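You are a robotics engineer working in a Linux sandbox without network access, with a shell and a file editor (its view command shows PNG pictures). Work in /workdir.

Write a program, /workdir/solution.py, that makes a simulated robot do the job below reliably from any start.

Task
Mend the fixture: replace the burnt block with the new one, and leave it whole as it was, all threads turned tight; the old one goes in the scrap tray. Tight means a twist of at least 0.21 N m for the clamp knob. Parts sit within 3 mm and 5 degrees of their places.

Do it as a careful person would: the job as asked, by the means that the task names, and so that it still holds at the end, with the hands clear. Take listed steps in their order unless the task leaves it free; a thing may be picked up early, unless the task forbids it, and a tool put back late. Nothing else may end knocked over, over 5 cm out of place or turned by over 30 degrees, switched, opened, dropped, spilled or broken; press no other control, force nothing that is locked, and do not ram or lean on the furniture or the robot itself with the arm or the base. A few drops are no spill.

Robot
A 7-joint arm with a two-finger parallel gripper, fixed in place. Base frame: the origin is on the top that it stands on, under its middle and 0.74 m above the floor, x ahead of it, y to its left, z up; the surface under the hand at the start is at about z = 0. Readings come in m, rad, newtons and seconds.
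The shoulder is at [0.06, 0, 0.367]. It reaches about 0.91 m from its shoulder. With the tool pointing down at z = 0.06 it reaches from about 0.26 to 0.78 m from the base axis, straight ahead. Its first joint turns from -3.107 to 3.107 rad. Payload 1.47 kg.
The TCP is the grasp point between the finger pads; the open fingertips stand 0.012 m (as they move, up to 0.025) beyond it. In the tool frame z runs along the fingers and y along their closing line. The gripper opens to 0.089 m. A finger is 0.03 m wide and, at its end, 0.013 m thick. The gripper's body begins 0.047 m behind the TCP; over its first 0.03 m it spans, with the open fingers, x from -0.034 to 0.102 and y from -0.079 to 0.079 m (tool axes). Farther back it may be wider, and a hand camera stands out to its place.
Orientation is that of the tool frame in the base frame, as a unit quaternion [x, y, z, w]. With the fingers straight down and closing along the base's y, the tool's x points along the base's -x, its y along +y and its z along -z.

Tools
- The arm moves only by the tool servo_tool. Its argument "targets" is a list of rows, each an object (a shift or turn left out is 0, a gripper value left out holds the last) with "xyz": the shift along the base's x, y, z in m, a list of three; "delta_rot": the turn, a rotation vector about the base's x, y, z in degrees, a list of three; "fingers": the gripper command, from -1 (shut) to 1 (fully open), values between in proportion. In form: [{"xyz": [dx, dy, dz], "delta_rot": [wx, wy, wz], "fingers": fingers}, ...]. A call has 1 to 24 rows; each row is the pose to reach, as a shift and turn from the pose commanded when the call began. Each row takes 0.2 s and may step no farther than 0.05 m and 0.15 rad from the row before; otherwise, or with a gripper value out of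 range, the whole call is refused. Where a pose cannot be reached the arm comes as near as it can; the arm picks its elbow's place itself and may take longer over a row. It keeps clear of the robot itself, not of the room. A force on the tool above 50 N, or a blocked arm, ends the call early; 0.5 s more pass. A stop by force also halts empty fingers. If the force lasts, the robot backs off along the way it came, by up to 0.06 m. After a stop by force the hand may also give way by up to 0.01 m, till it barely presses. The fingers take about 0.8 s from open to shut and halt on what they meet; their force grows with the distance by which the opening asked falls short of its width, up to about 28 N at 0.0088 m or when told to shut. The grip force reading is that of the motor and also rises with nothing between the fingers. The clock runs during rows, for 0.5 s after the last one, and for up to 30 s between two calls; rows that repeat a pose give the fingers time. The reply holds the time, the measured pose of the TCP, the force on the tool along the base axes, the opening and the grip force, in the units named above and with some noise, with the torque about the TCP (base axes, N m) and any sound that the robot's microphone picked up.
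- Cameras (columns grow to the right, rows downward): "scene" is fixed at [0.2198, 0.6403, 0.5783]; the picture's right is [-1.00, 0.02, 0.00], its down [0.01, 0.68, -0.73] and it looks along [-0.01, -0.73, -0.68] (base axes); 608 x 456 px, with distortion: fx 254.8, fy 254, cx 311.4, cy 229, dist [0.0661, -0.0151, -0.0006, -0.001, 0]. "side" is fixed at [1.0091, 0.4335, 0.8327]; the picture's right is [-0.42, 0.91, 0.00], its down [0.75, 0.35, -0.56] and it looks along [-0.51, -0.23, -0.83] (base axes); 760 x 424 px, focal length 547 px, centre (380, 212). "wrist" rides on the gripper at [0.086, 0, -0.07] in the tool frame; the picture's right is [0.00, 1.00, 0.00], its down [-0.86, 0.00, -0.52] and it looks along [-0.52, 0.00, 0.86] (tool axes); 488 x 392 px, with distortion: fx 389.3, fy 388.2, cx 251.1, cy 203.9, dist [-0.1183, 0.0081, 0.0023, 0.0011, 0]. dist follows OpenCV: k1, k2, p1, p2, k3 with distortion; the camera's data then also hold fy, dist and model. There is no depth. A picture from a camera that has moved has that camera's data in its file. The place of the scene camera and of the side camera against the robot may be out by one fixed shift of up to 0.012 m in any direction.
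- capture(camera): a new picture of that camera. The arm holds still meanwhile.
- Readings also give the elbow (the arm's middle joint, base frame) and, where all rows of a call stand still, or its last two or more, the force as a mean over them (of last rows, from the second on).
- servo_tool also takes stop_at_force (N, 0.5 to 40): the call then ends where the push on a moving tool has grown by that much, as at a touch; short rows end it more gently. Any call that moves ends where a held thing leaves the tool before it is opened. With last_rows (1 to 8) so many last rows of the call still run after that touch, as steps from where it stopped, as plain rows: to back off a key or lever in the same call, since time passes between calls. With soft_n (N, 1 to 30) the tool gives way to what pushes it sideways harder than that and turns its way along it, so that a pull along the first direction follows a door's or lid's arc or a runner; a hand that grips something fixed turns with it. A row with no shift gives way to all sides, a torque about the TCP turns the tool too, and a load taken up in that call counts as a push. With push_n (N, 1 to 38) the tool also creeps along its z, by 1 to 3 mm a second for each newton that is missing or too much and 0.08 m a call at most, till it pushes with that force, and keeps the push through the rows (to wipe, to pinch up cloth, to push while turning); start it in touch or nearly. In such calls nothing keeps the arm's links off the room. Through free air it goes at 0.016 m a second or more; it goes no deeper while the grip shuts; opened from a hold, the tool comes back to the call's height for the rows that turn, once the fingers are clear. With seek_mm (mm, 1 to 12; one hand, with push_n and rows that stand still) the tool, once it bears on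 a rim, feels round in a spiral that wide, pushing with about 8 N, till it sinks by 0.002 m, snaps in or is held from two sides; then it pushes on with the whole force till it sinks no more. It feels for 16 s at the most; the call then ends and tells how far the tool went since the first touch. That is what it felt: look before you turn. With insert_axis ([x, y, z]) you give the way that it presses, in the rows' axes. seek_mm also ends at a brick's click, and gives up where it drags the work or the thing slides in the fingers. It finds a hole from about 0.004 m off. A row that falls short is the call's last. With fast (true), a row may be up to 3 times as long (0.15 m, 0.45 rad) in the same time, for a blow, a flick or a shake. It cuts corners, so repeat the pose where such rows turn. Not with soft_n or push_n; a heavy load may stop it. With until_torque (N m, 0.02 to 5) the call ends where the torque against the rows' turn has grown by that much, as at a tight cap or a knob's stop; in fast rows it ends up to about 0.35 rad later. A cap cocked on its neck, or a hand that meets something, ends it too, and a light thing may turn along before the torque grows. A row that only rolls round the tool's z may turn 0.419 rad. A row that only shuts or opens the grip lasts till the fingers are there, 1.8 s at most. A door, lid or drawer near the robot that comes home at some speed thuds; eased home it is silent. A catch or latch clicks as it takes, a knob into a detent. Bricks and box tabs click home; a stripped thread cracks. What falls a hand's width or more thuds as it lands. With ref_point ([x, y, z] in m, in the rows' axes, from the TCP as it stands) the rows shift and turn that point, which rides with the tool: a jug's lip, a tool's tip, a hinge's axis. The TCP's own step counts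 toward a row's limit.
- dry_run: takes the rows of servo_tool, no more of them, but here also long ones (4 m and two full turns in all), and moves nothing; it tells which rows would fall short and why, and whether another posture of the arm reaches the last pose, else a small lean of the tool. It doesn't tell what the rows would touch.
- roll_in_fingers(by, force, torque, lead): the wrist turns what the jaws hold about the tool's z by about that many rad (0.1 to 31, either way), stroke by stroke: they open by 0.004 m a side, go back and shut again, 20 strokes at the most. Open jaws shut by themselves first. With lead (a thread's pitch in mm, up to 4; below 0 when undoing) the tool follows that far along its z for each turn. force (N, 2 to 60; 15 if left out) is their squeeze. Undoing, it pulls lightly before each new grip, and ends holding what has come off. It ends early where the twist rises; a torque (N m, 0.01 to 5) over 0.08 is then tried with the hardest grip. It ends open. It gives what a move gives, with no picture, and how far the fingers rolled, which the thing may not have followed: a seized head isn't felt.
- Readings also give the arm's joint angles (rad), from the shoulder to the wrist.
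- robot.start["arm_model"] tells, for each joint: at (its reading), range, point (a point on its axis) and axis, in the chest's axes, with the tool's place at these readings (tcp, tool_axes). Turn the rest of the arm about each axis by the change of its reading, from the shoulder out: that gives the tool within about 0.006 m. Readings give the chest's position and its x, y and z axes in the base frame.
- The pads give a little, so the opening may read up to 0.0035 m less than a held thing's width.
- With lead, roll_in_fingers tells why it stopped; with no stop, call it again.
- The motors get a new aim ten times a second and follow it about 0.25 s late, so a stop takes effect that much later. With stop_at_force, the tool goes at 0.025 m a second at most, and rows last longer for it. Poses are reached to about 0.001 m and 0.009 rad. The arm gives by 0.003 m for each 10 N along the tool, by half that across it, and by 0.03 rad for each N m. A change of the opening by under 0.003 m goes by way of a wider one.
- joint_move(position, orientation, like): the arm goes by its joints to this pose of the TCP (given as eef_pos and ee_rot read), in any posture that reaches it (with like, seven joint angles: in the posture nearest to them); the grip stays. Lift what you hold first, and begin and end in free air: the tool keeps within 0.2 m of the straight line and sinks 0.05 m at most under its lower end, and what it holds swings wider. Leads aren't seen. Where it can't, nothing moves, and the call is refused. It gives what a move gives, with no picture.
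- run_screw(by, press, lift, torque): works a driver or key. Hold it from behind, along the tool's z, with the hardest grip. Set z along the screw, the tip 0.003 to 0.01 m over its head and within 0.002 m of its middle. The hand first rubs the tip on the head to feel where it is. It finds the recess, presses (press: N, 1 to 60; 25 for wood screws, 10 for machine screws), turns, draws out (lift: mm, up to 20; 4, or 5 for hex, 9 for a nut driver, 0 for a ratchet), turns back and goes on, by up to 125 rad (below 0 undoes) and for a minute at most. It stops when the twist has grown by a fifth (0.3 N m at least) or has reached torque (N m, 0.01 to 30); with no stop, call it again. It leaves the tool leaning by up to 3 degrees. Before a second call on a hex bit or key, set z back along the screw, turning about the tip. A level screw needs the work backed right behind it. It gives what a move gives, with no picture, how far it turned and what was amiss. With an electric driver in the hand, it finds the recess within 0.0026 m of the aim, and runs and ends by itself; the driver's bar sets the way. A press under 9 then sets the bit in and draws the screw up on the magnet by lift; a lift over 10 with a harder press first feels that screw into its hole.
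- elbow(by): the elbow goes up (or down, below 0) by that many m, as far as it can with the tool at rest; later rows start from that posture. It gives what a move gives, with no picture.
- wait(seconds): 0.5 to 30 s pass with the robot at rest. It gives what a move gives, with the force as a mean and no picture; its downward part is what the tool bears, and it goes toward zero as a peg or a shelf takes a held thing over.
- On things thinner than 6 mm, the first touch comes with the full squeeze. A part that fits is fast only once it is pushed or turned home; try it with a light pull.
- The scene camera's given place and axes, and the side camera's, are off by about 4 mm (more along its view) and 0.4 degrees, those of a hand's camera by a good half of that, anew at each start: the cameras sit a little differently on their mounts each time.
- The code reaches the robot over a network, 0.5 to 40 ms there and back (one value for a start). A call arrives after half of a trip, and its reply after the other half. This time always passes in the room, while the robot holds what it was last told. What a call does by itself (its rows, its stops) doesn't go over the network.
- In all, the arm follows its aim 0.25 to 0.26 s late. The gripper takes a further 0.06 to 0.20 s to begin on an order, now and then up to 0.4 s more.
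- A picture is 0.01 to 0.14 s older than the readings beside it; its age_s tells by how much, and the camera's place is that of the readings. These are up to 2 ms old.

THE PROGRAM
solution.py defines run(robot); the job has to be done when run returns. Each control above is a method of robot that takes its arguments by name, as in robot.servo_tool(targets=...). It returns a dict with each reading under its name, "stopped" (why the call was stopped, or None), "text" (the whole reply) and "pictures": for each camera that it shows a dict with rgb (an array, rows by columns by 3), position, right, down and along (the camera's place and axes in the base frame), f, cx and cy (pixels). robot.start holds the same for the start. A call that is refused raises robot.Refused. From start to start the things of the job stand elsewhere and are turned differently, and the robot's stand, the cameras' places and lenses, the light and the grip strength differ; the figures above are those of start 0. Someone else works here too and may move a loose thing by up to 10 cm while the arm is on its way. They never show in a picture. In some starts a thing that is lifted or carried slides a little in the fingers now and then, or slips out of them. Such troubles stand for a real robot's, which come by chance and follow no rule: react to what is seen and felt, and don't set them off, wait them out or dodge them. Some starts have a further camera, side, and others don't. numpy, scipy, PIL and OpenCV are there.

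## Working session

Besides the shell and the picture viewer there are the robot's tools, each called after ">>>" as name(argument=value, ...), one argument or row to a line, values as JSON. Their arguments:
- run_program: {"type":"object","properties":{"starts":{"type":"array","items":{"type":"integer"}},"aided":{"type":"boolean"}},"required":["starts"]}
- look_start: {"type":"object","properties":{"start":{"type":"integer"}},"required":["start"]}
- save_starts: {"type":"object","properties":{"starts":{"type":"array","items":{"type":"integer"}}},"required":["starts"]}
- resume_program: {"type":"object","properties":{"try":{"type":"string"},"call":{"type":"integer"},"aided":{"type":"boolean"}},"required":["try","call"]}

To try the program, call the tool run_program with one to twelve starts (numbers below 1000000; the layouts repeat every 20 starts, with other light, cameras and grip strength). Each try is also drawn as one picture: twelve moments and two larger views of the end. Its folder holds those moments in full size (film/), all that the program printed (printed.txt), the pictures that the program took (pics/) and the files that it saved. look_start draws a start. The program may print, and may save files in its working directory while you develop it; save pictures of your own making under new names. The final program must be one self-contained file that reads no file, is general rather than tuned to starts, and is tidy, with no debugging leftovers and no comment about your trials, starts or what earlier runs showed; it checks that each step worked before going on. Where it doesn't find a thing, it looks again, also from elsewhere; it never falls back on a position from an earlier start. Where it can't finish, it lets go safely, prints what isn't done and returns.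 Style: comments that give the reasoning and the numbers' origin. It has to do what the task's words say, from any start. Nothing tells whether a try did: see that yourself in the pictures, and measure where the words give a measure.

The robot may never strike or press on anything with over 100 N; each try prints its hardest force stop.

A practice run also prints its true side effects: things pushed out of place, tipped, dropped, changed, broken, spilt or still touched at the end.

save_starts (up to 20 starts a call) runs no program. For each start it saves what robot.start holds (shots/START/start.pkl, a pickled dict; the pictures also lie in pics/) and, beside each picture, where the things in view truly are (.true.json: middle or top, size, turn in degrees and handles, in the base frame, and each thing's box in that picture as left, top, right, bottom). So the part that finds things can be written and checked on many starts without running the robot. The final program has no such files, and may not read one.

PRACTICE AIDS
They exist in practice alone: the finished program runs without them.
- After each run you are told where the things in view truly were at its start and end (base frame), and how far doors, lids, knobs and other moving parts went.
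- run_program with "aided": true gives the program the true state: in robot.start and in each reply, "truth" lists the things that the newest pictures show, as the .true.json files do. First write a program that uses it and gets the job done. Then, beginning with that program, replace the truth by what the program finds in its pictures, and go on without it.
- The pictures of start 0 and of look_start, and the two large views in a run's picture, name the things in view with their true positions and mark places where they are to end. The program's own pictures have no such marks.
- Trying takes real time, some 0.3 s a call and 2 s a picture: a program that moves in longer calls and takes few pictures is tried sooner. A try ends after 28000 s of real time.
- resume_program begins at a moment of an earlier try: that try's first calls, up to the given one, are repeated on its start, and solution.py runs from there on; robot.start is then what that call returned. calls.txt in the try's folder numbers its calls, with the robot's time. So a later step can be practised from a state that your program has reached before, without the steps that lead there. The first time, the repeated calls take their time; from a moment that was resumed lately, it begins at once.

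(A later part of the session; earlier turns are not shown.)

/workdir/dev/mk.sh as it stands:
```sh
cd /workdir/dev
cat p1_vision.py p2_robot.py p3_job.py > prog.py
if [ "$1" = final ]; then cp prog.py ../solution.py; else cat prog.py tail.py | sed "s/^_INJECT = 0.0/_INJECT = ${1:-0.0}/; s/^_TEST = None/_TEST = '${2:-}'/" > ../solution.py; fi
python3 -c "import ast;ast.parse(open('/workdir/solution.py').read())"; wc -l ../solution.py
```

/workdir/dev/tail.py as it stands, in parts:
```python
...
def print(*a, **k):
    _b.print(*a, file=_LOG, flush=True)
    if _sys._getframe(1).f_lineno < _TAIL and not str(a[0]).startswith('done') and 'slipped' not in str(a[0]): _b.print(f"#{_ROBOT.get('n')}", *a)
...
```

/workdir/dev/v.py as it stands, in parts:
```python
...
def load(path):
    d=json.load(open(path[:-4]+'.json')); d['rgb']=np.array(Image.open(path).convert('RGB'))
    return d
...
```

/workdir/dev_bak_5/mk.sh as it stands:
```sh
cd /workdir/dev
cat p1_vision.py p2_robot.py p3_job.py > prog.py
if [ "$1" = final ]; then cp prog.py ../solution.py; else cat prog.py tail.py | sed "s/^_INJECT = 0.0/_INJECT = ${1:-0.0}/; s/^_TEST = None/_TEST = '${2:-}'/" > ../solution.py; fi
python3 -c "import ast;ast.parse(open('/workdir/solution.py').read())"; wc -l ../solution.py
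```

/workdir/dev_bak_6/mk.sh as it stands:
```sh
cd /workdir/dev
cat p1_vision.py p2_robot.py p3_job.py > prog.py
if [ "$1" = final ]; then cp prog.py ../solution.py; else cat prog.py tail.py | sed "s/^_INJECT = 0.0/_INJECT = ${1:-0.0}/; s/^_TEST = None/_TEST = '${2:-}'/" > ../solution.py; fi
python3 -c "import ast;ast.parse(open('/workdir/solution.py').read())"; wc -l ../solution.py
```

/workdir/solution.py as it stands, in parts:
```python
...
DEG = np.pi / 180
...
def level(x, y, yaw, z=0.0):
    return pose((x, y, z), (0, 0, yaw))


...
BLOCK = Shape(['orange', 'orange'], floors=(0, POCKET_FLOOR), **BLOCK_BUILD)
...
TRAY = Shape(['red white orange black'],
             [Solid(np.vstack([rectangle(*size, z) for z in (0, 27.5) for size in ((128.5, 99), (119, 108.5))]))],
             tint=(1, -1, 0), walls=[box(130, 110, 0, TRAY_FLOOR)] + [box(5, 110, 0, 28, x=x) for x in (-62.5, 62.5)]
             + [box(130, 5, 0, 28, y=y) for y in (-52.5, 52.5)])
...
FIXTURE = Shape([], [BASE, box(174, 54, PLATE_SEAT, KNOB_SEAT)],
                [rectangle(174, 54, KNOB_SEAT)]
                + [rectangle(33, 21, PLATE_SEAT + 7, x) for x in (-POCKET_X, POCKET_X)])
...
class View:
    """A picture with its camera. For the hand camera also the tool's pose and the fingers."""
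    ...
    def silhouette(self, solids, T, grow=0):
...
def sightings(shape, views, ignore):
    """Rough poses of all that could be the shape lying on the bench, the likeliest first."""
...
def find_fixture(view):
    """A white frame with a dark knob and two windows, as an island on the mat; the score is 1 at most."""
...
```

```bash
cd /workdir/dev; cat p3_job.py
```

```text
# ---------------------------------------------------------------- handling

# The hand's lean about its closing line (above 0 the camera goes up) at which it clears the bench.
LEAN_RANGE = (-35 * DEG, 56 * DEG)


def proper_grip(shape, yaw=0.0):
    """The tool, in the thing's frame: square over its middle, closing across its width."""
    return pointing_down((0, 0, shape.tips + fingertip(shape.size[1])), yaw)


def seat_cost(shape, k):
    """A part fits in any of its seats, but the plate goes back the way round that it was if the arm allows."""
    return 1.5 * k * (shape is PLATE)


def setting_down(shape, grip, slack=12 * DEG):
    """The tool's orientation that sets a held thing down upright, or else as near to that as a quarter turn
    allows; and how many quarter turns it will then lack. By slack, it may be left to settle by itself."""
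    if abs(grip[1, 2]) > 0.7:       # held by top and foot; the plate, on its edge, lies down from 13 degrees on
        return pointing_down((0, 0, 0), 0) @ pose(turn=(-25 * DEG * np.sign(grip[1, 2]) * (shape is PLATE), 0, 0)), 1
    pitch = np.arctan2(grip[0, 2], -grip[2, 2])
    options = [(abs(quarters), abs(lean), lean) for quarters in (-2, -1, 0, 1, 2)
               for lean in [pitch + quarters * np.pi / 2] if abs(lean - np.clip(lean, *LEAN_RANGE)) < slack]
    quarters, _, lean = min(options)
    return pointing_down((0, 0, 0), 0) @ pose(turn=(0, np.clip(lean, *LEAN_RANGE), 0)), quarters


def makeshift_grips(shape, T):
    """Grips (tool pose, width, cost) for a thing that lies toppled, askew or out of straight reach."""
    if shape.is_round:
        across = np.arctan2(T[2, 1], T[2, 0]) + np.pi / 2
        lines = [(apply(level(0, 0, across + k * 30 * DEG), (1, 0, 0)), shape.size[1]) for k in range(12)]
        lines += [(sign * UP, shape.size[2]) for sign in (1, -1)]       # for when it has rolled up against something
    else:
        axes = (1, 2) if shape is PLATE else (0, 1)
        lines = [(sign * np.eye(3)[k], shape.size[k]) for k in axes for sign in (1, -1)]
    shifts = np.insert(grid(*[np.arange(-24, 25, 1.5) * MM] * 2), 1, 0, axis=1)
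    for (line, width), lean in itertools.product(lines, (0, 8, -8, 15, -15, 25, -25, 35, -35, 45, 55)):
        y = T[:3, :3] @ line
        if abs(y[2]) > np.sin(28 * DEG):
            continue
        z = unit(y * y[2] - UP)
        tool = np.eye(4)
        tool[:3] = np.c_[np.cross(y, z), y, z, apply(T, shape.middle if line[2] else shape.handle.mean(0))]
        tool = backed_off(tool @ pose(turn=(0, lean * DEG, 0)), fingertip(width))
        grip = inv(tool) @ T
        later, quarters = setting_down(shape, grip, 3 * DEG)        # the rest of the slack is for slips and errors
        # Shift the pads to cover most of the handle, yet stay off the bench both now and when setting down.
        tips = np.vstack([finger_points(width), finger_points(width + 2 * PLAY)])
        now, then = (apply(R, tips)[:, 2].min() + shifts @ R[2, :3] - shape.lowest(R @ grip) for R in (tool, later))
        off_pad = np.abs(apply(grip, shape.handle)[None] - shifts[:, None] - (fingertip(width) - 14 * MM) * UP)
        covered = ((off_pad[..., 0] < 15 * MM) & (off_pad[..., 2] < 14 * MM)).mean(1)       # a pad is 30 by 28 mm
        # Higher or to one side, they may clear the tray's floor or the fixture's base.
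        for margin, aside in grid((2, 7, POCKET_FLOOR + 1), (0, -7, 7, -14, 14)) * MM:
            merit = (covered - 40 * np.abs(shifts[:, 0] - aside)) * (now > margin) * (then > 2 * MM)
            if merit.max() > 0.15:
                cost = 3 + 5 * quarters - 2 * merit.max() + 50 * abs(aside) + 2 * abs(line[2])
                yield tool @ pose(shifts[merit.argmax()]), width, cost
    if shape is PLATE and tilt(T) < 50 * DEG:       # by its bridge, from inside its recesses: needs no room round it
        for yaw in (-90 * DEG, 90 * DEG):
            yield T @ pointing_down((0, 0, 8 * MM + fingertip(BRIDGE * MM)), yaw), BRIDGE * MM, 2


def distinct(grips):
    """The cheapest of these grips for each orientation of the tool."""
    dearest_first = sorted(grips, key=lambda grip: -grip[-1])
    return {tuple(grip[0][:3, :3].round(2).ravel()): grip for grip in dearest_first}.values()


class Hands(Bench):
    """Picking things up and putting them down."""

    def grip_effort(self, tool, width):
        return max(self.effort(backed_off(tool, by), width + 2 * PLAY, empty=True) for by in (0, 0.03))

    def choose_grip(self, thing, seats):
        """The best grip, if any, as (tool pose, width): the proper one if it can be had, and can then reach a seat."""
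        shape, T = thing.shape, thing.pose
        options = []
        if tilt(T) < 20 * DEG:
            for yaw in np.arange(0, 360, 30 if shape.is_round else 180) * DEG:
                grip = proper_grip(shape, yaw)
                awkward = [2 * (abs(lean_and_twist(seat @ grip)[1]) > TWIST - 0.1) + seat_cost(shape, k)
                           for k, seat in enumerate(seats)]
                options.append((T @ grip, shape.size[1], min(awkward, default=0)))

        def effort(option):
            tool, width, cost = option
            return cost + self.grip_effort(tool, width)

        best = min(options, key=effort, default=None)
        if best is None or effort(best) > 2.5:
            best = min(options + list(makeshift_grips(shape, T)), key=effort, default=None)
        if best is None or effort(best) == np.inf:
            return None
        if tilt(T) < 20 * DEG and not any(best is option for option in options):
            thing.cramped.append(T[:2, 3])
        return best[:2]

    def distance_to_others(self, thing, T):
        """How far the thing, lying at T, would be from everything else, as seen from above."""
        outline = apply(T, thing.shape.points) * (1, 1, 0) + 2 * MM * UP
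        return min(solid.distance(apply(inv(S), outline)).min()
                   for solid, S in self.solids([other for other in self.things if other is not thing]))

    def pick(self, thing, views, seats):
        """Grip the thing that the views have just shown, and lift it clear."""
        arm, shape = self.arm, thing.shape
        grip = self.choose_grip(thing, seats)
        if grip is None:
            return self.push_clear(thing)
        tool, width = grip
        depth = apply(inv(tool) @ thing.pose, shape.corners)[:, 2].min()
        arm.set_opening(width + 2 * PLAY)
        self.travel(backed_off(tool, fingertip(arm.opening) - depth + 12 * MM))
        # A last look from just above: it gives a second line of sight, and someone may have moved the thing.
        views = views + [self.look(thing)]
        T = fit_at_rest(shape, views, thing.pose)
        seen = likeness(shape, views, T) >= LIKELY
        if not seen:            # lines of sight can miss each other by 1 mm: then the close one counts
            T = fit_pose(shape, views[-1:], thing.pose, LYING_FLAT)
            seen = likeness(shape, views[-1:], T) >= LIKELY and norm(T[:3, 3] - thing.pose[:3, 3]) < 3 * MM
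        if thing.in_doubt('where it was', seen):
            raise Trouble(f'the {thing.name} is no longer as it was')
        T = T if seen else thing.pose
        if shape.is_round:      # the fit can't tell its turn about its own axis
            T = T @ level(0, 0, -heading(inv(thing.pose) @ T))
        tool, thing.pose = T @ inv(thing.pose) @ tool, T
        self.close_on(thing, tool, width)
        self.lift()

    def pushes(self, thing):
        """Ways to slide a thing with the shut fingers flat on one of its sides: (tool pose, run-up, shift)."""
        shape, T = thing.shape, thing.pose
        middle = apply(T, shape.middle)
        side = T[:3, np.abs(T[2, :2]).argmin()]         # the more level one of its x and y axes
        yaws = np.arctan2(side[1], side[0]) + np.arange(4) * np.pi / 2
        for yaw in yaws:
            ahead = level(0, 0, yaw)[:3, 0]
            tools = [leaning_out(middle, lean * DEG) @ pointing_down((0, 0, 0), turn)
                     for lean in (0, 15, 30, -15) for turn in yaws]
            for k, tool in enumerate(tools):
                tips = apply(tool, finger_points(0))
                tips = tips[tips[:, 2] < tips[:, 2].min() + 20 * MM]
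                back = ((middle - apply(T, shape.corners)) @ ahead).max() + ((tips - tips.mean(0)) @ ahead).max()
                place = middle - tips.mean(0) - (back + 5 * MM) * ahead
                tools[k] = pose((*place[:2], shape.lowest(T) + 3 * MM - tips[:, 2].min())) @ tool
            tool = min(tools, key=lambda tool: self.effort(tool, 0))
            if self.effort(tool, 0) < np.inf:           # far off square, the fingers would slide along the side
                for aslant, length in grid((0, -10, 10), (25, 50, 80, 110, 140)):
                    yield tool, 5 * MM * ahead, level(0, 0, yaw + aslant * DEG)[:3, 0] * length * MM

    def push_clear(self, thing):
        """The fingers have no room round the thing: slide it over bare mat to where they have."""
        arm, shape, T = self.arm, thing.shape, thing.pose
        grips, pushes = distinct(makeshift_grips(shape, T)), list(self.pushes(thing))
        gap = min(self.distance_to_others(thing, T), 3 * MM) - 1 * MM

        def effort(tool, _, shift):
            way = [pose(share * shift) for share in np.linspace(0, 1, 8)]
            if any(self.distance_to_others(thing, S @ T) < gap or self.effort(S @ tool, 0) == np.inf for S in way):
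                return np.inf
            S = way[-1]
            bare = self.free[map_index(apply(S @ T, shape.points)[:, :2])].mean()
            return (min((cost + self.grip_effort(S @ grip, width) for grip, width, cost in grips), default=0)
                    + 15 * norm(shift) - 50 * min(self.distance_to_others(thing, S @ T), 0.04) - 10 * bare)

        thing.pose = None           # it is no obstacle to itself
        efforts = [effort(*push) for push in pushes]
        thing.pose = T
        if min(efforts, default=np.inf) == np.inf:
            raise Trouble(f'the fingers have no room at the {thing.name}')
        tool, run_up, shift = pushes[np.argmin(efforts)]
        arm.set_opening(0)
        self.travel(in_reach(raised(tool, 45 * MM)))
        if arm.feel_to(tool, 4) or arm.feel_to(pose(run_up + shift) @ tool, 10):
            self.failed.append(tool)
        thing.pose = pose((arm.tool - tool)[:3, 3] * (1, 1, 0) - run_up) @ T
        arm.feel_to(in_reach(pose(45 * MM * UP - run_up) @ arm.tool), 15)

    def close_on(self, thing, tool, width):
        arm = self.arm
        above = arm.tool
        if arm.feel_to(tool, 4):        # a fingertip is on something: grip just over that
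            arm.feel_to(backed_off(arm.tool, 1 * MM), 10)
        else:
            arm.settle(tool)
        if norm(arm.tool[:3, 3] - tool[:3, 3]) < 8 * MM:
            arm.set_opening(0)
            if abs(arm.opening - width) < 3.5 * MM:
                self.held, arm.grip = thing, inv(arm.tool) @ thing.pose
                arm.grip[1, 3] -= apply(arm.grip, thing.shape.middle)[1]      # the fingers centre it
                return
            arm.set_opening(width + 2 * PLAY)
        self.failed.append(tool)
        arm.feel_to(above, 15)
        raise Trouble(f'the fingers did not get hold of the {thing.name}')

    def lift(self):
        """Straight up, gently in case it is caught, till the load is well clear of everything."""
        arm = self.arm
        by = next((by for by in np.arange(15, 90, 2) * MM if self.clearance([raised(arm.tool, by)])[0] > 12 * MM), 0.09)
        goal = in_reach(raised(arm.tool, by))
        stopped = arm.feel_to(goal, 15)
        if stopped and arm.opening > 8 * MM:
            arm.do('wait', seconds=0.8)
        self.check_load()
        if stopped and goal[2, 3] - arm.tool[2, 3] > 5 * MM:
            thing = self.held
            self.let_go()
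            raise Trouble(f'the {thing.name} is caught')

    def measure_grip(self, view):
        """See how the load sits in the fingers. The pads leave it free only to slide between them."""
        shape, arm = self.held.shape, self.arm

        def fitted(grip, x, z, pitch, spread):
            start = nudged(grip, np.array([x * MM, 0, z * MM, 0, pitch * DEG, 0]), (0, 0, shape.tips + 3 * MM))
            T = fit_edges(shape, [view], lambda x: view.tool @ nudged(start, x, shape.middle), spread)
            return likeness(shape, [view], T), inv(view.tool) @ T

        def bettered(match, grip, slides):
            loose = (8 * MM, 0.7 * MM, 8 * MM, 1.5 * DEG, 15 * DEG, 1.5 * DEG)
            slid = max((fitted(grip, *slide, loose) for slide in slides), key=lambda match: match[0])
            return slid if slid[0] > match[0] + 0.08 else match

        best = unmoved = fitted(arm.grip, 0, 0, 0, (1.5 * MM, 0.7 * MM, 1.5 * MM, 1 * DEG, 3 * DEG, 1.5 * DEG))
        if best[0] < SURE:
            best = bettered(best, arm.grip, grid((-6, 0, 6), (0, 6), (-20, 0, 20)))
        if best[0] < SURE and shape is PLATE:       # the fit may have caught on the wrong cross edges
            best = bettered(best, best[1], grid((-12, -6, 6, 12), (0,), (0,)))
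        # In the hand's shade it shows fewer of its edges; but of many slides tried, one may fit as well by chance.
        seen = best[0] >= LIKELY - 0.1 * (best is unmoved)
        if seen:
            arm.grip = best[1]
        return seen

    def let_go(self):
        """Open the fingers and draw them off the thing."""
        arm, thing = self.arm, self.held
        thing.pose, self.held = arm.tool @ arm.grip, None
        depth = apply(arm.grip, thing.shape.corners)[:, 2].min()
        arm.set_opening(arm.opening + 2 * PLAY)
        arm.feel_to(in_reach(backed_off(arm.tool, fingertip(arm.opening) - depth + 20 * MM)), 15)

    def set_down(self, spots, in_tray=False, sequel=lambda xy, yaw: 0):
        """Lower the load at the best of these (xy, yaw, outward lean, cost) till it rests, and let go.
        sequel: what speaks against a spot when the thing is to be taken up again."""
        arm, shape = self.arm, self.held.shape

        def tool_at(xy, yaw, lean):
            T = leaning_out(np.r_[xy, 0], lean) @ level(0, 0, yaw) @ setting_down(shape, arm.grip)[0] @ arm.grip
            return raised(shape.resting(T, xy), in_tray * TRAY_FLOOR * MM) @ inv(arm.grip)

        def effort(spot):
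            return self.effort(raised(tool_at(*spot), 3 * MM), arm.opening + 2 * PLAY, gap=0)

        least, best = np.inf, None
        for *spot, cost in sorted(spots, key=lambda spot: spot[-1]):
            if cost < least and (cost := cost + effort(spot)) < least and (cost := cost + sequel(*spot[:2])) < least:
                least, best = cost, spot
        if best is None:
            raise Trouble(f'there is no room to set the {self.held.name} down')
        self.travel(in_reach(raised(tool_at(*best), 15 * MM + in_tray * TRAY.size[2])))
        above, view = arm.tool, self.look(self.held)
        sure = self.measure_grip(view)
        if in_tray and view.share('mat', apply(self.tray.pose, TRAY_FACE)) > 0.1:
            print('the scrap tray is no longer where it was')
            return self.park()          # to look for it with an empty hand
        tool = tool_at(*best)
        if norm(turn_between(above, tool)) > 8 * DEG and effort(best) > least + 0.5:
            raise Trouble(f'the {self.held.name} has turned in the fingers')
        arm.feel_to(raised(tool, above[2, 3] - tool[2, 3]), 6)
        arm.feel_to(raised(tool, -8 * MM), 4)
        self.check_load()
        if sure and arm.tool[2, 3] - tool[2, 3] > 6 * MM:
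            self.failed.append(raised(tool, 3 * MM))
            arm.feel_to(above, 15)
            raise Trouble(f'something lies where the {self.held.name} was to go')
        self.let_go()

    def park(self):
        """Set the load down on bare mat: near by, in easy reach, and with up to 5 cm of room round it."""
        arm, shape = self.arm, self.held.shape
        cells = np.insert(bench_cells(MAP_CELL), 2, 2 * MM, axis=2)
        room = (cv2.distanceTransform(self.free.astype(np.uint8), cv2.DIST_L2, 5) - 0.5) * MAP_CELL
        for solid, T in self.solids(self.things) + [(solid, np.eye(4)) for solid in STAND]:
            room[self.free] = np.minimum(room[self.free], solid.distance(apply(inv(T), cells[self.free])))
        # If it will still lie toppled, the next grip has to lean: that needs mid reach, and the arm's plane.
        tool, quarters = setting_down(shape, arm.grip)
        toppled = quarters > 0
        some = np.s_[::5, ::5] if toppled else np.s_[::3, ::3]      # those places take longer to weigh
        places = cells[some][room[some] > 25 * MM][:, :2]
        far, way = norm(places - SHOULDER[:2], axis=1), unit(places - SHOULDER[:2])
        easy = (0.38, 0.48) if toppled else (0.32, 0.58)
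        costs = 3 * norm(places - arm.tool[:2, 3], axis=1) + (10 + 10 * toppled) * np.abs(far - np.clip(far, *easy))
        costs += sum(2 * (norm(places - xy, axis=1) < 0.06) for xy in self.held.cramped)

        def fingertips(width):
            aside = width / 2 + PLAY + 13 * MM
            return grid((-15 * MM, 15 * MM), (-aside, aside), (fingertip(width),))

        # The fingers need room both to let it go, and to come for it again with the proper grip.
        fingers = apply(inv(arm.grip), fingertips(arm.opening))
        if not toppled and not shape.is_round:
            fingers = np.vstack([fingers, apply(proper_grip(shape), fingertips(shape.size[1]))])

        def room_round(points):
            return room[map_index(places[:, None] + points[:, :2])].min(1)

        spots = []
        for turn in np.arange(-180, 180, 15) * DEG:
            yaw = heading(arm.tool) + np.pi + turn
            T = shape.resting(level(0, 0, yaw) @ tool @ arm.grip, np.zeros(2))
            askew = 1.5 * toppled * np.abs(way @ (np.sin(yaw), -np.cos(yaw)))
            left = np.minimum(room_round(apply(T, shape.points)), room_round(apply(T, fingers)) + 10 * MM)
            spots += [(xy, yaw, 0, cost + 0.2 * abs(turn) - 25 * min(gap, 0.05))
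                      for xy, cost, gap in zip(places, costs + askew, left) if gap > 14 * MM and cost < 3 + 2 * toppled]
        self.set_down(spots, sequel=self.righting_effort(tool, quarters))

    def righting_effort(self, tool, quarters):
        """For a load that this tool orientation leaves toppled: a measure of how hard it is to right from a spot."""
        shape = self.held.shape
        lying = shape.resting(tool @ self.arm.grip, np.zeros(2))
        grips = [(T, width) for T, width, _ in distinct(makeshift_grips(shape, lying) if quarters else ())
                 if setting_down(shape, inv(T) @ lying, 3 * DEG)[1] < quarters]

        def effort(xy, yaw):
            least = min((self.grip_effort(level(*xy, yaw) @ T, width) for T, width in grips), default=0)
            return np.clip(least - 1, 0, 4)         # the lean alone costs about 1

        return effort

    def scrap(self):
        """Lay the load on the floor of the scrap tray. Leaning outward, the fingers reach farther;
        leaning inward, they reach up to the robot's stand."""
        tray = self.tray.pose
        spots = [(apply(tray, offset)[:2], heading(tray) + k * np.pi / 2, lean, 20 * norm(offset) + abs(lean))
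                 for offset in grid((-24, -12, 0, 12, 24), (-14, 0, 14), (0,)) * MM for k in range(4)
                 for lean in np.array([0, 6, 12, 18, 25, -6, -12, -18, -25]) * DEG]
        self.set_down(spots, in_tray=True)

    def fit(self, seats, stages):
        """Lower the load into the best of its seats. stages: the heights (mm) of its foot at which it engages."""
        arm, shape = self.arm, self.held.shape
        clear = (stages[0] + 12) * MM - seats[0][2, 3]

        def effort(k):
            if np.arccos(-np.clip(arm.grip[2, 2], -1, 1)) > 12 * DEG:
                return np.inf
            return seat_cost(shape, k) + self.effort(raised(seats[k] @ inv(arm.grip), clear))

        k = min(range(len(seats)), key=effort)
        crosswise = abs(arm.opening - shape.size[1]) < 3.5 * MM and (shape.is_round or abs(arm.grip[1, 1]) > 0.9)
        if effort(k) == np.inf or not crosswise:
            return self.park()          # to take it again with a better grip
        self.travel(raised(seats[k] @ inv(arm.grip), clear))
        above = arm.tool
        if self.held.in_doubt('in the fingers', self.measure_grip(self.look(self.held))) or effort(k) == np.inf:
            return self.park()
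        seated = seats[k] @ inv(arm.grip)
        tips = apply(seated, finger_points(arm.opening))[:, 2].min() - seats[k][2, 3]
        if tips < shape.tips - 4 * MM:
            return self.park()

        def short():
            self.check_load()
            return arm.tool[2, 3] - seated[2, 3] > 2 * MM

        for stage in stages:
            goal = raised(seated, (stage + 2.5) * MM - seats[k][2, 3])
            if arm.feel_to(goal, 5):
                break
            arm.settle(goal, about=arm.grip[:3, 3])
        arm.feel_to(raised(seated, -3 * MM), 5)
        if short():
            arm.do('servo_tool', targets=[{}] * 2, push_n=8, seek_mm=3)
        if short():
            arm.feel_to(above, 15)
            self.check_load()
            raise Trouble(f'the {self.held.name} did not go in')
        self.let_go()


# ---------------------------------------------------------------- the job

TIGHTEN_TO = 0.36       # N m; the task asks for 0.21, and a mean of eight readings is good to 0.04


class Job(Hands):

    def persist(self, step, tries=12):
        """Repeat a step till it says that it is done."""
        for _ in range(tries):
            try:
                if step():
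                    return
            except Trouble as trouble:
                print(f'{trouble}; trying again')
        raise Stuck('it kept going wrong')

    def bring(self, thing, is_there, put, seats=()):
        """Move a thing till a fresh look shows it where it belongs."""
        def step():
            self.unwind(2.9 if self.held else 2)        # the joints end at 3.05 rad; a load goes high only if it must
            if not self.held:
                views = self.locate(thing)
                if is_there(thing.pose):
                    return True
                if thing is self.knob and self.on_thread(thing.pose):
                    self.unscrew()
                else:
                    self.pick(thing, views, seats)
            if self.held:
                put()
            return False

        self.persist(step, 16)

    def put_aside(self, thing):
        self.bring(thing, lambda T: self.distance_to_others(thing, T) > 8 * MM, self.park)

    def in_tray(self, T):
        """Looks at the tray afresh; that is done now, as a load is never to be carried high."""
        self.locate(self.tray)
        offset = apply(inv(self.tray.pose) @ T, BURNT.corners)
        return (np.abs(offset[:, :2]) < TRAY.size[:2] / 2 + 2 * MM).all() and offset[:, 2].min() < 10 * MM

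    @staticmethod
    def sits_at(T, seat):
        """Well within the task's 3 mm and 5 degrees; the blocks and the plate look alike when turned end for end."""
        return (norm(T[:2, 3] - seat[:2, 3]) < 2.5 * MM and abs(T[2, 3] - seat[2, 3]) < 2 * MM
                and tilt(T) < 3 * DEG and abs(wrapped(heading(T) - heading(seat), np.pi)) < 4.5 * DEG)

    def on_thread(self, T):
        on_axis = norm(T[:2, 3] - self.frame[:2, 3]) < 3.5 * MM and tilt(T) < 10 * DEG
        return on_axis and T[2, 3] < (THREAD_START + 2.5) * MM

    def grip_knob(self, twist=0.0):
        """Put the open fingers round the knob, with the tool's axis on the stud's."""
        arm = self.arm
        tool = tool_pose(np.r_[self.frame[:2, 3], self.knob.pose[2, 3] + proper_grip(KNOB)[2, 3]], twist)
        arm.set_opening(KNOB.size[1] + 2 * PLAY)
        self.travel(raised(tool, 30 * MM))
        if arm.feel_to(tool, 5):
            arm.feel_to(raised(tool, 30 * MM), 15)
            raise Trouble('the fingers met something on their way round the knob')
        arm.settle(tool)

    def leave_knob(self):
        self.arm.set_opening(KNOB.size[1] + 2 * PLAY)
        self.arm.feel_to(raised(self.arm.tool, 35 * MM), 15)

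    def unscrew(self):
        """One spell of undoing, about 2.5 turns; ends holding the knob if it has come off."""
        arm = self.arm
        self.grip_knob()
        start = arm.tool[2, 3]
        stopped = arm.do('roll_in_fingers', by=-31, lead=-PITCH, force=25)
        self.knob.pose = level(*self.frame[:2, 3], 0, min(self.knob.pose[2, 3] + arm.tool[2, 3] - start, STUD_TOP * MM))
        if stopped and abs(arm.opening - KNOB.size[1]) < 3.5 * MM:
            arm.set_opening(0)
            self.held, arm.grip = self.knob, inv(proper_grip(KNOB))
            self.lift()
        else:
            self.leave_knob()

    def tighten(self):
        """One spell of doing the knob up; says whether it is now tight and down on the plate."""
        arm = self.arm
        self.put_knob_on()
        self.grip_knob()
        start = arm.tool[2, 3]
        stopped = arm.do('roll_in_fingers', by=31, lead=PITCH, torque=0.2, force=25)
        self.knob.pose = self.seat(max((self.knob.pose[2, 3] + arm.tool[2, 3] - start) / MM, KNOB_SEAT))
        self.leave_knob()
        if not stopped:
            return False
        self.locate(self.knob)
        if self.knob.pose[2, 3] > (KNOB_SEAT + 2.5) * MM:
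            self.put_aside(self.knob)
            raise Trouble('the knob jammed before it was down')
        return self.turn_home()

    def turn_home(self):
        """The roll's own stop acts on single readings, which chatter by 0.1 N m: go on by their mean."""
        arm = self.arm
        self.grip_knob(-1.0)
        idle = []
        for _ in range(8):
            arm.do('wait', seconds=0.5)
            idle.append(arm.reply['wrist_torque'][2])
        arm.set_opening(0)
        readings, turned_by = [0.0] * 8, 0
        while turned_by < 120 and np.mean(readings[-8:]) < TIGHTEN_TO:
            step = 3.0 if np.mean(readings[-3:]) < 0.15 else 1.25       # near the end a degree adds 0.015 N m
            if arm.do('servo_tool', targets=[{'delta_rot': [0, 0, -step]}]):
                break
            turned_by += step
            readings.append(arm.reply['wrist_torque'][2] - np.mean(idle))
        self.torque = np.mean(readings[-8:])
        self.leave_knob()
        return self.torque >= TIGHTEN_TO

    def put_knob_on(self):
        seats = [self.seat(THREAD_START) @ level(0, 0, k * 30 * DEG) for k in range(12)]
        self.bring(self.knob, self.on_thread, lambda: self.fit(seats, [STUD_TOP]), seats)

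    def put_in_seat(self, thing, seat, stages):
        seats = [seat, seat @ level(0, 0, np.pi)]
        self.bring(thing, lambda T: self.sits_at(T, seat), lambda: self.fit(seats, stages), seats)

    def put_in_pocket(self, block, x):
        self.put_in_seat(block, self.seat(POCKET_FLOOR, x), [RIM_TOP])

    def put_plate_on(self):
        """It goes over the stud first, and then its recesses go over the blocks' tops."""
        self.put_in_seat(self.plate, self.seat(PLATE_SEAT), [STUD_TOP, POCKET_FLOOR + 20])

    def steps(self):
        return [
            ('find the fixture, the new block and the tray', lambda: self.persist(lambda: self.survey() or True, 3)),
            ('take the knob off', lambda: self.put_aside(self.knob)),
            ('take the plate off', lambda: self.put_aside(self.plate)),
            ('scrap the burnt block', lambda: self.bring(self.burnt, self.in_tray, self.scrap)),
            ('fit the new block', lambda: self.put_in_pocket(self.new, self.pocket)),
            ('check the other block', lambda: self.put_in_pocket(self.sound, -self.pocket)),
            ('put the plate on', self.put_plate_on),
            ('put the knob on and tighten it', lambda: self.persist(self.tighten)),
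        ]

    def withdraw(self):
        """Leave nothing in the hand, and the hand clear."""
        for _ in range(3):
            with contextlib.suppress(Trouble):
                if self.held:
                    self.park()
        with contextlib.suppress(Trouble):
            if self.held:               # no bare mat can be reached: set it down on whatever is below
                self.arm.feel_to(raised(self.arm.tool, -self.arm.tool[2, 3]), 4)
                self.let_go()
            self.rise()


def run(robot):
    job = Job(robot)
    steps = job.steps()
    try:
        while steps:
            steps[0][1]()
            print('done:', steps.pop(0)[0])
        print(f'The fixture is mended; the knob took {job.torque:.2f} N m.')
    except Exception as reason:         # Stuck, or anything unforeseen: either way the hand must still let go
        print(f'Stopped: {reason}. Not done: {", ".join(name for name, _ in steps)}.')
    job.withdraw()
```

```bash
cd /workdir/dev; cat > t36.py <<'E'
from tl import *
import sys
part=int(sys.argv[1]); worst=[]
for s in sorted(os.listdir('../shots'),key=int)[part::2]:
    if not os.path.exists(f'../shots/{s}/start.pkl'): continue
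    st=pickle.load(open(f'../shots/{s}/start.pkl','rb')); th={}; new=None
    for c in st['pictures']:
        for t in json.load(open(f'../shots/{s}/pics/000_{c}.true.json'))['things']:
            th[t['name']]=t
            if t['name']=='block' and t['centre'][2]<0.02: new=t
    if 'guide plate' not in th: print(s,'no plate'); continue
    F=level(*th['guide plate']['centre'][:2],th['guide plate']['yaw']*DEG)
    V=[View(p,mount,np.eye(4),.089) if c=='wrist' else View(p) for c,p in st['pictures'].items()]
    sc,T=max((find_fixture(v) for v in V),key=lambda m:m[0])
    e=[norm(T[:2,3]-F[:2,3])]
    for shape,xy in((TRAY,th['scrap']['top'][:2] if 'scrap' in th else None),(BLOCK,new['centre'][:2] if new else None)):
        f=sightings(shape,V,lambda v:v.silhouette(FIXTURE.solids,F,6))
        e.append(np.nan if xy is None else norm(f[0][:2,3]-xy) if f else 9)
    worst.append((sc,*e))
    if sc<0.8 or np.nanmax(e)>0.03: print(s,round(float(sc),2),np.round(e,3))
print(len(worst),np.nanmin(worst,0).round(3),np.nanmax(worst,0).round(3))
E
(OMP_NUM_THREADS=1 python3 t36.py 0 > /tmp/o0 2>&1 &  OMP_NUM_THREADS=1 python3 t36.py 1 > /tmp/o1 2>&1; wait); cat /tmp/o0 /tmp/o1; cd ..; cp solution.py /tmp/solution_final_051.py; bash dev/mk.sh final; awk 'length>120' solution.py; md5sum solution.py
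```

```text
72 [0.821 0.001 0.001 0.001] [1.    0.019 0.022 0.018]
71 [0.887 0.001 0.001 0.001] [1.    0.02  0.018 0.023]
1897 ../solution.py
e49ed5f00b3515e4136599a20aeafce8  solution.py
```

```bash
cd /workdir; bash dev/mk.sh; sed -n 1,60p dev/tail.py
```

```text
2079 ../solution.py


# ---- development logging
import time as _time
_ROBOT = {}
import builtins as _b, sys as _sys
_LOG = open('log.txt', 'w')
def print(*a, **k):
    _b.print(*a, file=_LOG, flush=True)
    if _sys._getframe(1).f_lineno < _TAIL and not str(a[0]).startswith('done') and 'slipped' not in str(a[0]): _b.print(f"#{_ROBOT.get('n')}", *a)
_TAIL = _sys._getframe().f_lineno
def _fmt(T): return 'None' if T is None else f'{np.round(T[:3,3]*1000,1).tolist()} yaw {heading(T)/DEG:.1f} tilt {tilt(T)/DEG:.1f}'
_NAMES = {'knob': 'clamp knob', 'guide plate': 'guide plate', 'burnt block': 'burnt block', 'new block': 'block', 'sound block': 'block', 'scrap tray': 'scrap tray', 'leaflet': 'fixture leaflet'}
def _err(thing, T):
    c = apply(T, thing.shape.middle)
    L = [t for t in _ROBOT.get('truth', []) if t['name'] == _NAMES[thing.name]]
    if not L: return ''
    t = min(L, key=lambda t: norm(np.array(t['centre']) - c))
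    return f" ERR {np.round((c-t['centre'])*1000,1).tolist()} dyaw {wrapped(heading(T)-t['yaw']*DEG,np.pi)/DEG:.1f} truetilt {t['tilt']}"
def _wrap(cls, name, after=None, before=None):
    f = getattr(cls, name)
    def g(self, *a, **k):
        if before: before(self, *a, **k)
        r = f(self, *a, **k)
        if after: after(self, r, *a, **k)
        return r
    setattr(cls, name, g)
def _picture(self, camera):
    r = self.robot.capture(camera=camera); _ROBOT['n'] = _ROBOT.get('n', 0) + 1
    _ROBOT['truth'] = r.get('truth', []); return r['pictures'][camera]
Arm.picture = _picture
def _do(self, r, control, **k):
    _ROBOT['n'] = _ROBOT.get('n', 0) + 1; p = self.reply
    t = k.get('targets', [])
    if r or control != 'servo_tool' or 'push_n' in k or 'reach' in p['text'] or 'sound' in p['text'] or 'hear' in p['text'] or (len(t) == 1 and 'fingers' in t[0]):
        extra = ' | '.join(l for l in p['text'].split('\n') if not l.startswith(('eef', 'ee_rot', 'joint', 'elbow', 'chest', 'clock', 'stops so')))
        if control != 'wait': print(f"   #{_ROBOT['n']} t={p['clock']} {control}", {a: b for a, b in k.items() if a != 'targets'}, p['eef_pos'], f'j7 {self.twist:.2f}', extra[:330])
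_wrap(Arm, 'do', _do)
_wrap(Arm, 'raise_elbow', before=lambda s: print(f"   #{_ROBOT['n']} at", s.reply['eef_pos'], s.reply['joint angles'], 'lack', round(elbow_above(wrist_centre(s.tool))[2] - s.reply['elbow'][2], 3)))
_wrap(Arm, 'settle', lambda s, r, goal, about=(0,0,0), **k: print(f"   #{_ROBOT['n']} settled", np.round((apply(s.tool,about)-apply(goal,about))*1000,1), np.round(turn_between(goal,s.tool)/DEG,1)))
_wrap(Bench, 'recognise', lambda s, r, thing, *a: print(f" #{_ROBOT['n']} recognise{len(a[0])} {thing.name} {r[0]:.2f} {_fmt(r[1])}{_err(thing, r[1])}"))
_wrap(Bench, 'survey', lambda s, r: print(' survey: frame', _fmt(s.frame), _err(s.plate, s.plate.pose), 'corr', np.round(s.arm.correction[:3,3]*1000,1), np.round(turn_between(np.eye(4), s.arm.correction)/DEG,2), '\n  leaflet', _fmt(s.leaflet.pose), '\n  tray', _fmt(s.tray.pose), '\n  new', _fmt(s.new.pose), 'pocket', s.pocket))
_wrap(Hands, 'measure_grip', lambda s, r, v: print(f" #{_ROBOT['n']} grip {s.held.name} {r} {np.round(s.arm.grip[:3,3]*1000,1)} pitch {np.arctan2(s.arm.grip[0,2],-s.arm.grip[2,2])/DEG:.1f}{_err(s.held, s.arm.tool @ s.arm.grip)}"))
_wrap(Hands, 'close_on', before=lambda s, thing, tool, width: print(f" #{_ROBOT['n']} close_on {thing.name} {_fmt(thing.pose)}{_err(thing, thing.pose)} lean {np.round(lean_and_twist(tool)[0]/DEG)} twist {lean_and_twist(tool)[1]:.2f} w {width:.3f}"))
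_wrap(Bench, 'lose', before=lambda s: _b.print(f"#{_ROBOT['n']} {'inj' if _ROBOT.get('inj') == _ROBOT['n'] else 'LOST'} {s.held.name} z {(s.arm.tool @ s.arm.grip)[2, 3]:.3f}"))
_wrap(Hands, 'let_go', before=lambda s: print(f" #{_ROBOT['n']} let_go {s.held.name} {_fmt(s.arm.tool @ s.arm.grip)}"))
_likeness = likeness
def likeness(shape, views, T):
    r = _likeness(shape, views, T)
    if _ROBOT.get('k', 0) != _ROBOT['n']:
        _ROBOT['k'] = _ROBOT['n']; print(f"      like {r:.2f} edges {agreement(shape, views, T):.2f} colour {min(colour_share(shape, v, T) for v in views):.2f}")
    return r
_INJECT = 0.0
_follow = Arm.follow
def _drop(self, path, **options):
    job = _ROBOT['job']; rng = _ROBOT['rng']
    long = len(path) > 3 and job.held and (not options or options.get('stop_at_force') == 15)
    key = long and (job.held.name, job.burnt.pose is not None and norm(job.burnt.pose[:2, 3] - job.frame[:2, 3]) < .1)
    if long and key not in _ROBOT.setdefault('keys', set()) and rng.random() < _INJECT * (0.3 if options else 2):
        _ROBOT['keys'].add(key)
```

>>> run_program(
  starts=[1049,5064,5002,5008,5055,5038,5012,5022],
)

```text
start 1049: the program ran to its end; ended at 739 s after 285 calls; force stops 0; side effects: none; picture: runs/057_start1049/film.png
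truly, at the start (base frame, m): block middle [0.2, 0.378, 0.026], turned 90.0 degrees; block middle [0.336, 0.221, 0.01], turned 113.0 degrees; guide plate middle [0.2, 0.43, 0.036], turned 90.0 degrees; clamp knob middle [0.2, 0.43, 0.057], turned 90.0 degrees; burnt block middle [0.2, 0.482, 0.026], turned 90.0 degrees; scrap top [0.232, 0.679, 0.004], turned 120.0 degrees; scrap tray middle [0.232, 0.679, 0.014], turned 120.0 degrees
truly, at the end (base frame, m): block middle [0.2, 0.378, 0.026], turned 90.0 degrees; block middle [0.2, 0.482, 0.026], turned 90.0 degrees; guide plate middle [0.201, 0.429, 0.036], turned 89.0 degrees; clamp knob middle [0.2, 0.43, 0.057], turned 3.0 degrees; burnt block middle [0.232, 0.678, 0.014], turned 120.0 degrees; scrap top [0.232, 0.679, 0.004], turned 120.0 degrees; fixture leaflet middle [-0.034, 0.546, 0.133], turned 96.0 degrees; scrap tray middle [0.232, 0.679, 0.014], turned 120.0 degrees
#131 the new block is no longer as it was; trying again
#284 The fixture is mended; the knob took 0.37 N m.
cpu 50 calls 285

start 5064: the program ran to its end; ended at 788 s after 301 calls; force stops 0; side effects: none; picture: runs/057_start5064/film.png
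truly, at the start (base frame, m): block middle [0.25, 0.428, 0.026], turned 90.0 degrees; block middle [0.277, 0.143, 0.01], turned -31.0 degrees; guide plate middle [0.25, 0.48, 0.036], turned 90.0 degrees; clamp knob middle [0.25, 0.48, 0.057], turned 90.0 degrees; burnt block middle [0.25, 0.532, 0.026], turned 90.0 degrees; scrap top [0.245, 0.716, 0.004], turned 82.0 degrees; exchange stand middle [0.176, 0.301, 0.005], turned 110.0 degrees
truly, at the end (base frame, m): block middle [0.25, 0.428, 0.026], turned 90.0 degrees; block middle [0.25, 0.532, 0.026], turned 90.0 degrees; guide plate middle [0.25, 0.481, 0.036], turned 90.0 degrees; clamp knob middle [0.25, 0.48, 0.057], turned 105.0 degrees; burnt block middle [0.248, 0.712, 0.014], turned 80.0 degrees; scrap top [0.245, 0.716, 0.004], turned 82.0 degrees; fixture leaflet middle [-0.05, 0.426, 0.133], turned 108.0 degrees; exchange stand middle [0.176, 0.301, 0.005], turned 110.0 degrees; scrap tray middle [0.245, 0.716, 0.014], turned 82.0 degrees
#160 the knob is no longer as it was; trying again
#300 The fixture is mended; the knob took 0.38 N m.
cpu 88 calls 301

start 5002: the program ran to its end; ended at 714 s after 283 calls; force stops 1, the hardest at 58 N; side effects: none; picture: runs/057_start5002/film.png
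truly, at the start (base frame, m): block middle [0.572, 0.25, 0.026], turned -180.0 degrees; block middle [0.537, 0.164, 0.01], turned 9.0 degrees; guide plate middle [0.52, 0.25, 0.036], turned -180.0 degrees; clamp knob middle [0.52, 0.25, 0.057], turned -180.0 degrees; burnt block middle [0.468, 0.25, 0.026], turned -180.0 degrees; scrap top [0.297, 0.347, 0.004], turned -159.0 degrees; fixture leaflet middle [0.598, -0.009, 0.133], turned 172.0 degrees
truly, at the end (base frame, m): block middle [0.572, 0.25, 0.026], turned 180.0 degrees; block middle [0.468, 0.25, 0.026], turned 180.0 degrees; guide plate middle [0.519, 0.25, 0.036], turned 180.0 degrees; clamp knob middle [0.52, 0.25, 0.057], turned 89.0 degrees; burnt block middle [0.297, 0.346, 0.014], turned -160.0 degrees; scrap top [0.297, 0.347, 0.004], turned -159.0 degrees; fixture leaflet middle [0.598, -0.009, 0.133], turned 172.0 degrees; exchange stand middle [0.732, 0.196, 0.005], turned 147.0 degrees; scrap tray middle [0.297, 0.347, 0.014], turned -159.0 degrees
#138 the hand did not get to [0.624 0.156 0.055]: stopped in row 9: the force on the tool passed its limit at 58 N (the readings are from after the stop); the commanded pose is now the measured one; trying again
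#282 The fixture is mended; the knob took 0.37 N m.
cpu 58 calls 283

start 5008: the program ran to its end; ended at 670 s after 254 calls; force stops 0; side effects: none; picture: runs/057_start5008/film.png
truly, at the start (base frame, m): block middle [0.428, -0.25, 0.026], turned 0.0 degrees; block middle [0.239, -0.3, 0.014], turned 94.0 degrees; guide plate middle [0.48, -0.25, 0.036], turned 0.0 degrees; clamp knob middle [0.48, -0.25, 0.057], turned 0.0 degrees; burnt block middle [0.532, -0.25, 0.026], turned 0.0 degrees; scrap top [0.708, -0.207, 0.004], turned 16.0 degrees; exchange stand middle [0.29, -0.313, 0.005], turned 8.0 degrees
truly, at the end (base frame, m): block middle [0.428, -0.25, 0.026], turned 0.0 degrees; block middle [0.532, -0.251, 0.026], turned 180.0 degrees; guide plate middle [0.479, -0.25, 0.036], turned -1.0 degrees; clamp knob middle [0.48, -0.25, 0.057], turned -75.0 degrees; burnt block middle [0.709, -0.209, 0.014], turned 17.0 degrees; scrap top [0.708, -0.207, 0.004], turned 16.0 degrees; exchange stand middle [0.29, -0.313, 0.005], turned 8.0 degrees; scrap tray middle [0.708, -0.207, 0.014], turned 16.0 degrees; fixture leaflet middle [0.608, 0.074, 0.133], turned -11.0 degrees
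#253 The fixture is mended; the knob took 0.37 N m.
cpu 38 calls 254

start 5055: the program ran to its end; ended at 688 s after 265 calls; force stops 0; side effects: none; picture: runs/057_start5055/film.png
truly, at the start (base frame, m): block middle [0.409, 0.197, 0.026], turned 45.0 degrees; block middle [0.505, 0.058, 0.01], turned 44.0 degrees; guide plate middle [0.445, 0.233, 0.036], turned 45.0 degrees; clamp knob middle [0.445, 0.233, 0.057], turned 45.0 degrees; burnt block middle [0.482, 0.27, 0.026], turned 45.0 degrees; scrap top [0.653, 0.365, 0.004], turned 19.0 degrees; fixture leaflet middle [0.326, 0.505, 0.133], turned 45.0 degrees; exchange stand middle [0.187, 0.206, 0.005], turned 48.0 degrees
truly, at the end (base frame, m): block middle [0.408, 0.197, 0.026], turned 45.0 degrees; block middle [0.482, 0.27, 0.026], turned 45.0 degrees; guide plate middle [0.445, 0.233, 0.036], turned 44.0 degrees; clamp knob middle [0.445, 0.233, 0.057], turned -42.0 degrees; burnt block middle [0.652, 0.364, 0.014], turned 20.0 degrees; scrap top [0.653, 0.365, 0.004], turned 19.0 degrees; fixture leaflet middle [0.326, 0.505, 0.133], turned 45.0 degrees; scrap tray middle [0.653, 0.365, 0.014], turned 19.0 degrees; exchange stand middle [0.187, 0.206, 0.005], turned 48.0 degrees
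#264 The fixture is mended; the knob took 0.36 N m.
cpu 40 calls 265

start 5038: the program ran to its end; ended at 687 s after 278 calls; force stops 0; side effects: none; picture: runs/057_start5038/film.png
truly, at the start (base frame, m): block middle [0.572, 0.25, 0.026], turned -180.0 degrees; block middle [0.483, 0.143, 0.01], turned -111.0 degrees; guide plate middle [0.52, 0.25, 0.036], turned -180.0 degrees; clamp knob middle [0.52, 0.25, 0.057], turned -180.0 degrees; burnt block middle [0.468, 0.25, 0.026], turned -180.0 degrees; scrap top [0.332, 0.209, 0.004], turned -168.0 degrees; fixture leaflet middle [0.518, -0.011, 0.133], turned 180.0 degrees; scrap tray middle [0.332, 0.209, 0.014], turned -168.0 degrees
truly, at the end (base frame, m): block middle [0.572, 0.25, 0.026], turned 180.0 degrees; block middle [0.468, 0.25, 0.026], turned 180.0 degrees; guide plate middle [0.519, 0.249, 0.036], turned 180.0 degrees; clamp knob middle [0.52, 0.25, 0.057], turned 79.0 degrees; burnt block middle [0.332, 0.208, 0.014], turned -168.0 degrees; scrap top [0.332, 0.209, 0.004], turned -168.0 degrees; fixture leaflet middle [0.518, -0.011, 0.133], turned 180.0 degrees; scrap tray middle [0.332, 0.209, 0.014], turned -168.0 degrees; exchange stand middle [0.731, 0.266, 0.005], turned 151.0 degrees
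#170 the guide plate did not go in; trying again
#277 The fixture is mended; the knob took 0.38 N m.
cpu 34 calls 278

start 5012: the program ran to its end; ended at 701 s after 288 calls; force stops 0; side effects: none; picture: runs/057_start5012/film.png
truly, at the start (base frame, m): block middle [0.409, 0.126, 0.026], turned 45.0 degrees; block middle [0.384, 0.238, 0.01], turned -157.0 degrees; guide plate middle [0.445, 0.163, 0.036], turned 45.0 degrees; clamp knob middle [0.445, 0.163, 0.057], turned 45.0 degrees; burnt block middle [0.482, 0.199, 0.026], turned 45.0 degrees; scrap top [0.652, 0.392, 0.004], turned 47.0 degrees
truly, at the end (base frame, m): block middle [0.409, 0.126, 0.026], turned 45.0 degrees; block middle [0.482, 0.199, 0.026], turned -135.0 degrees; guide plate middle [0.445, 0.163, 0.036], turned 45.0 degrees; clamp knob middle [0.445, 0.163, 0.057], turned -42.0 degrees; burnt block middle [0.653, 0.393, 0.014], turned 45.0 degrees; scrap top [0.652, 0.392, 0.004], turned 47.0 degrees; fixture leaflet middle [0.325, 0.441, 0.133], turned 48.0 degrees; exchange stand middle [0.227, 0.135, 0.005], turned 47.0 degrees
#114 LOST burnt block z 0.048
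#287 The fixture is mended; the knob took 0.36 N m.
cpu 43 calls 288

start 5022: the program ran to its end; ended at 676 s after 265 calls; force stops 0; side effects: none; picture: runs/057_start5022/film.png
truly, at the start (base frame, m): block middle [0.572, 0.25, 0.026], turned -180.0 degrees; block middle [0.537, 0.164, 0.01], turned 9.0 degrees; guide plate middle [0.52, 0.25, 0.036], turned -180.0 degrees; clamp knob middle [0.52, 0.25, 0.057], turned -180.0 degrees; burnt block middle [0.468, 0.25, 0.026], turned -180.0 degrees; scrap top [0.297, 0.347, 0.004], turned -159.0 degrees; scrap tray middle [0.297, 0.347, 0.014], turned -159.0 degrees
truly, at the end (base frame, m): block middle [0.572, 0.25, 0.026], turned 179.0 degrees; block middle [0.468, 0.25, 0.026], turned 0.0 degrees; guide plate middle [0.519, 0.25, 0.036], turned 179.0 degrees; clamp knob middle [0.52, 0.25, 0.057], turned 95.0 degrees; burnt block middle [0.295, 0.348, 0.014], turned -159.0 degrees; scrap top [0.297, 0.347, 0.004], turned -159.0 degrees; fixture leaflet middle [0.598, -0.009, 0.133], turned 172.0 degrees; exchange stand middle [0.732, 0.196, 0.005], turned 147.0 degrees; scrap tray middle [0.297, 0.347, 0.014], turned -159.0 degrees
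#133 the new block did not go in; trying again
#264 The fixture is mended; the knob took 0.37 N m.
cpu 35 calls 265
```

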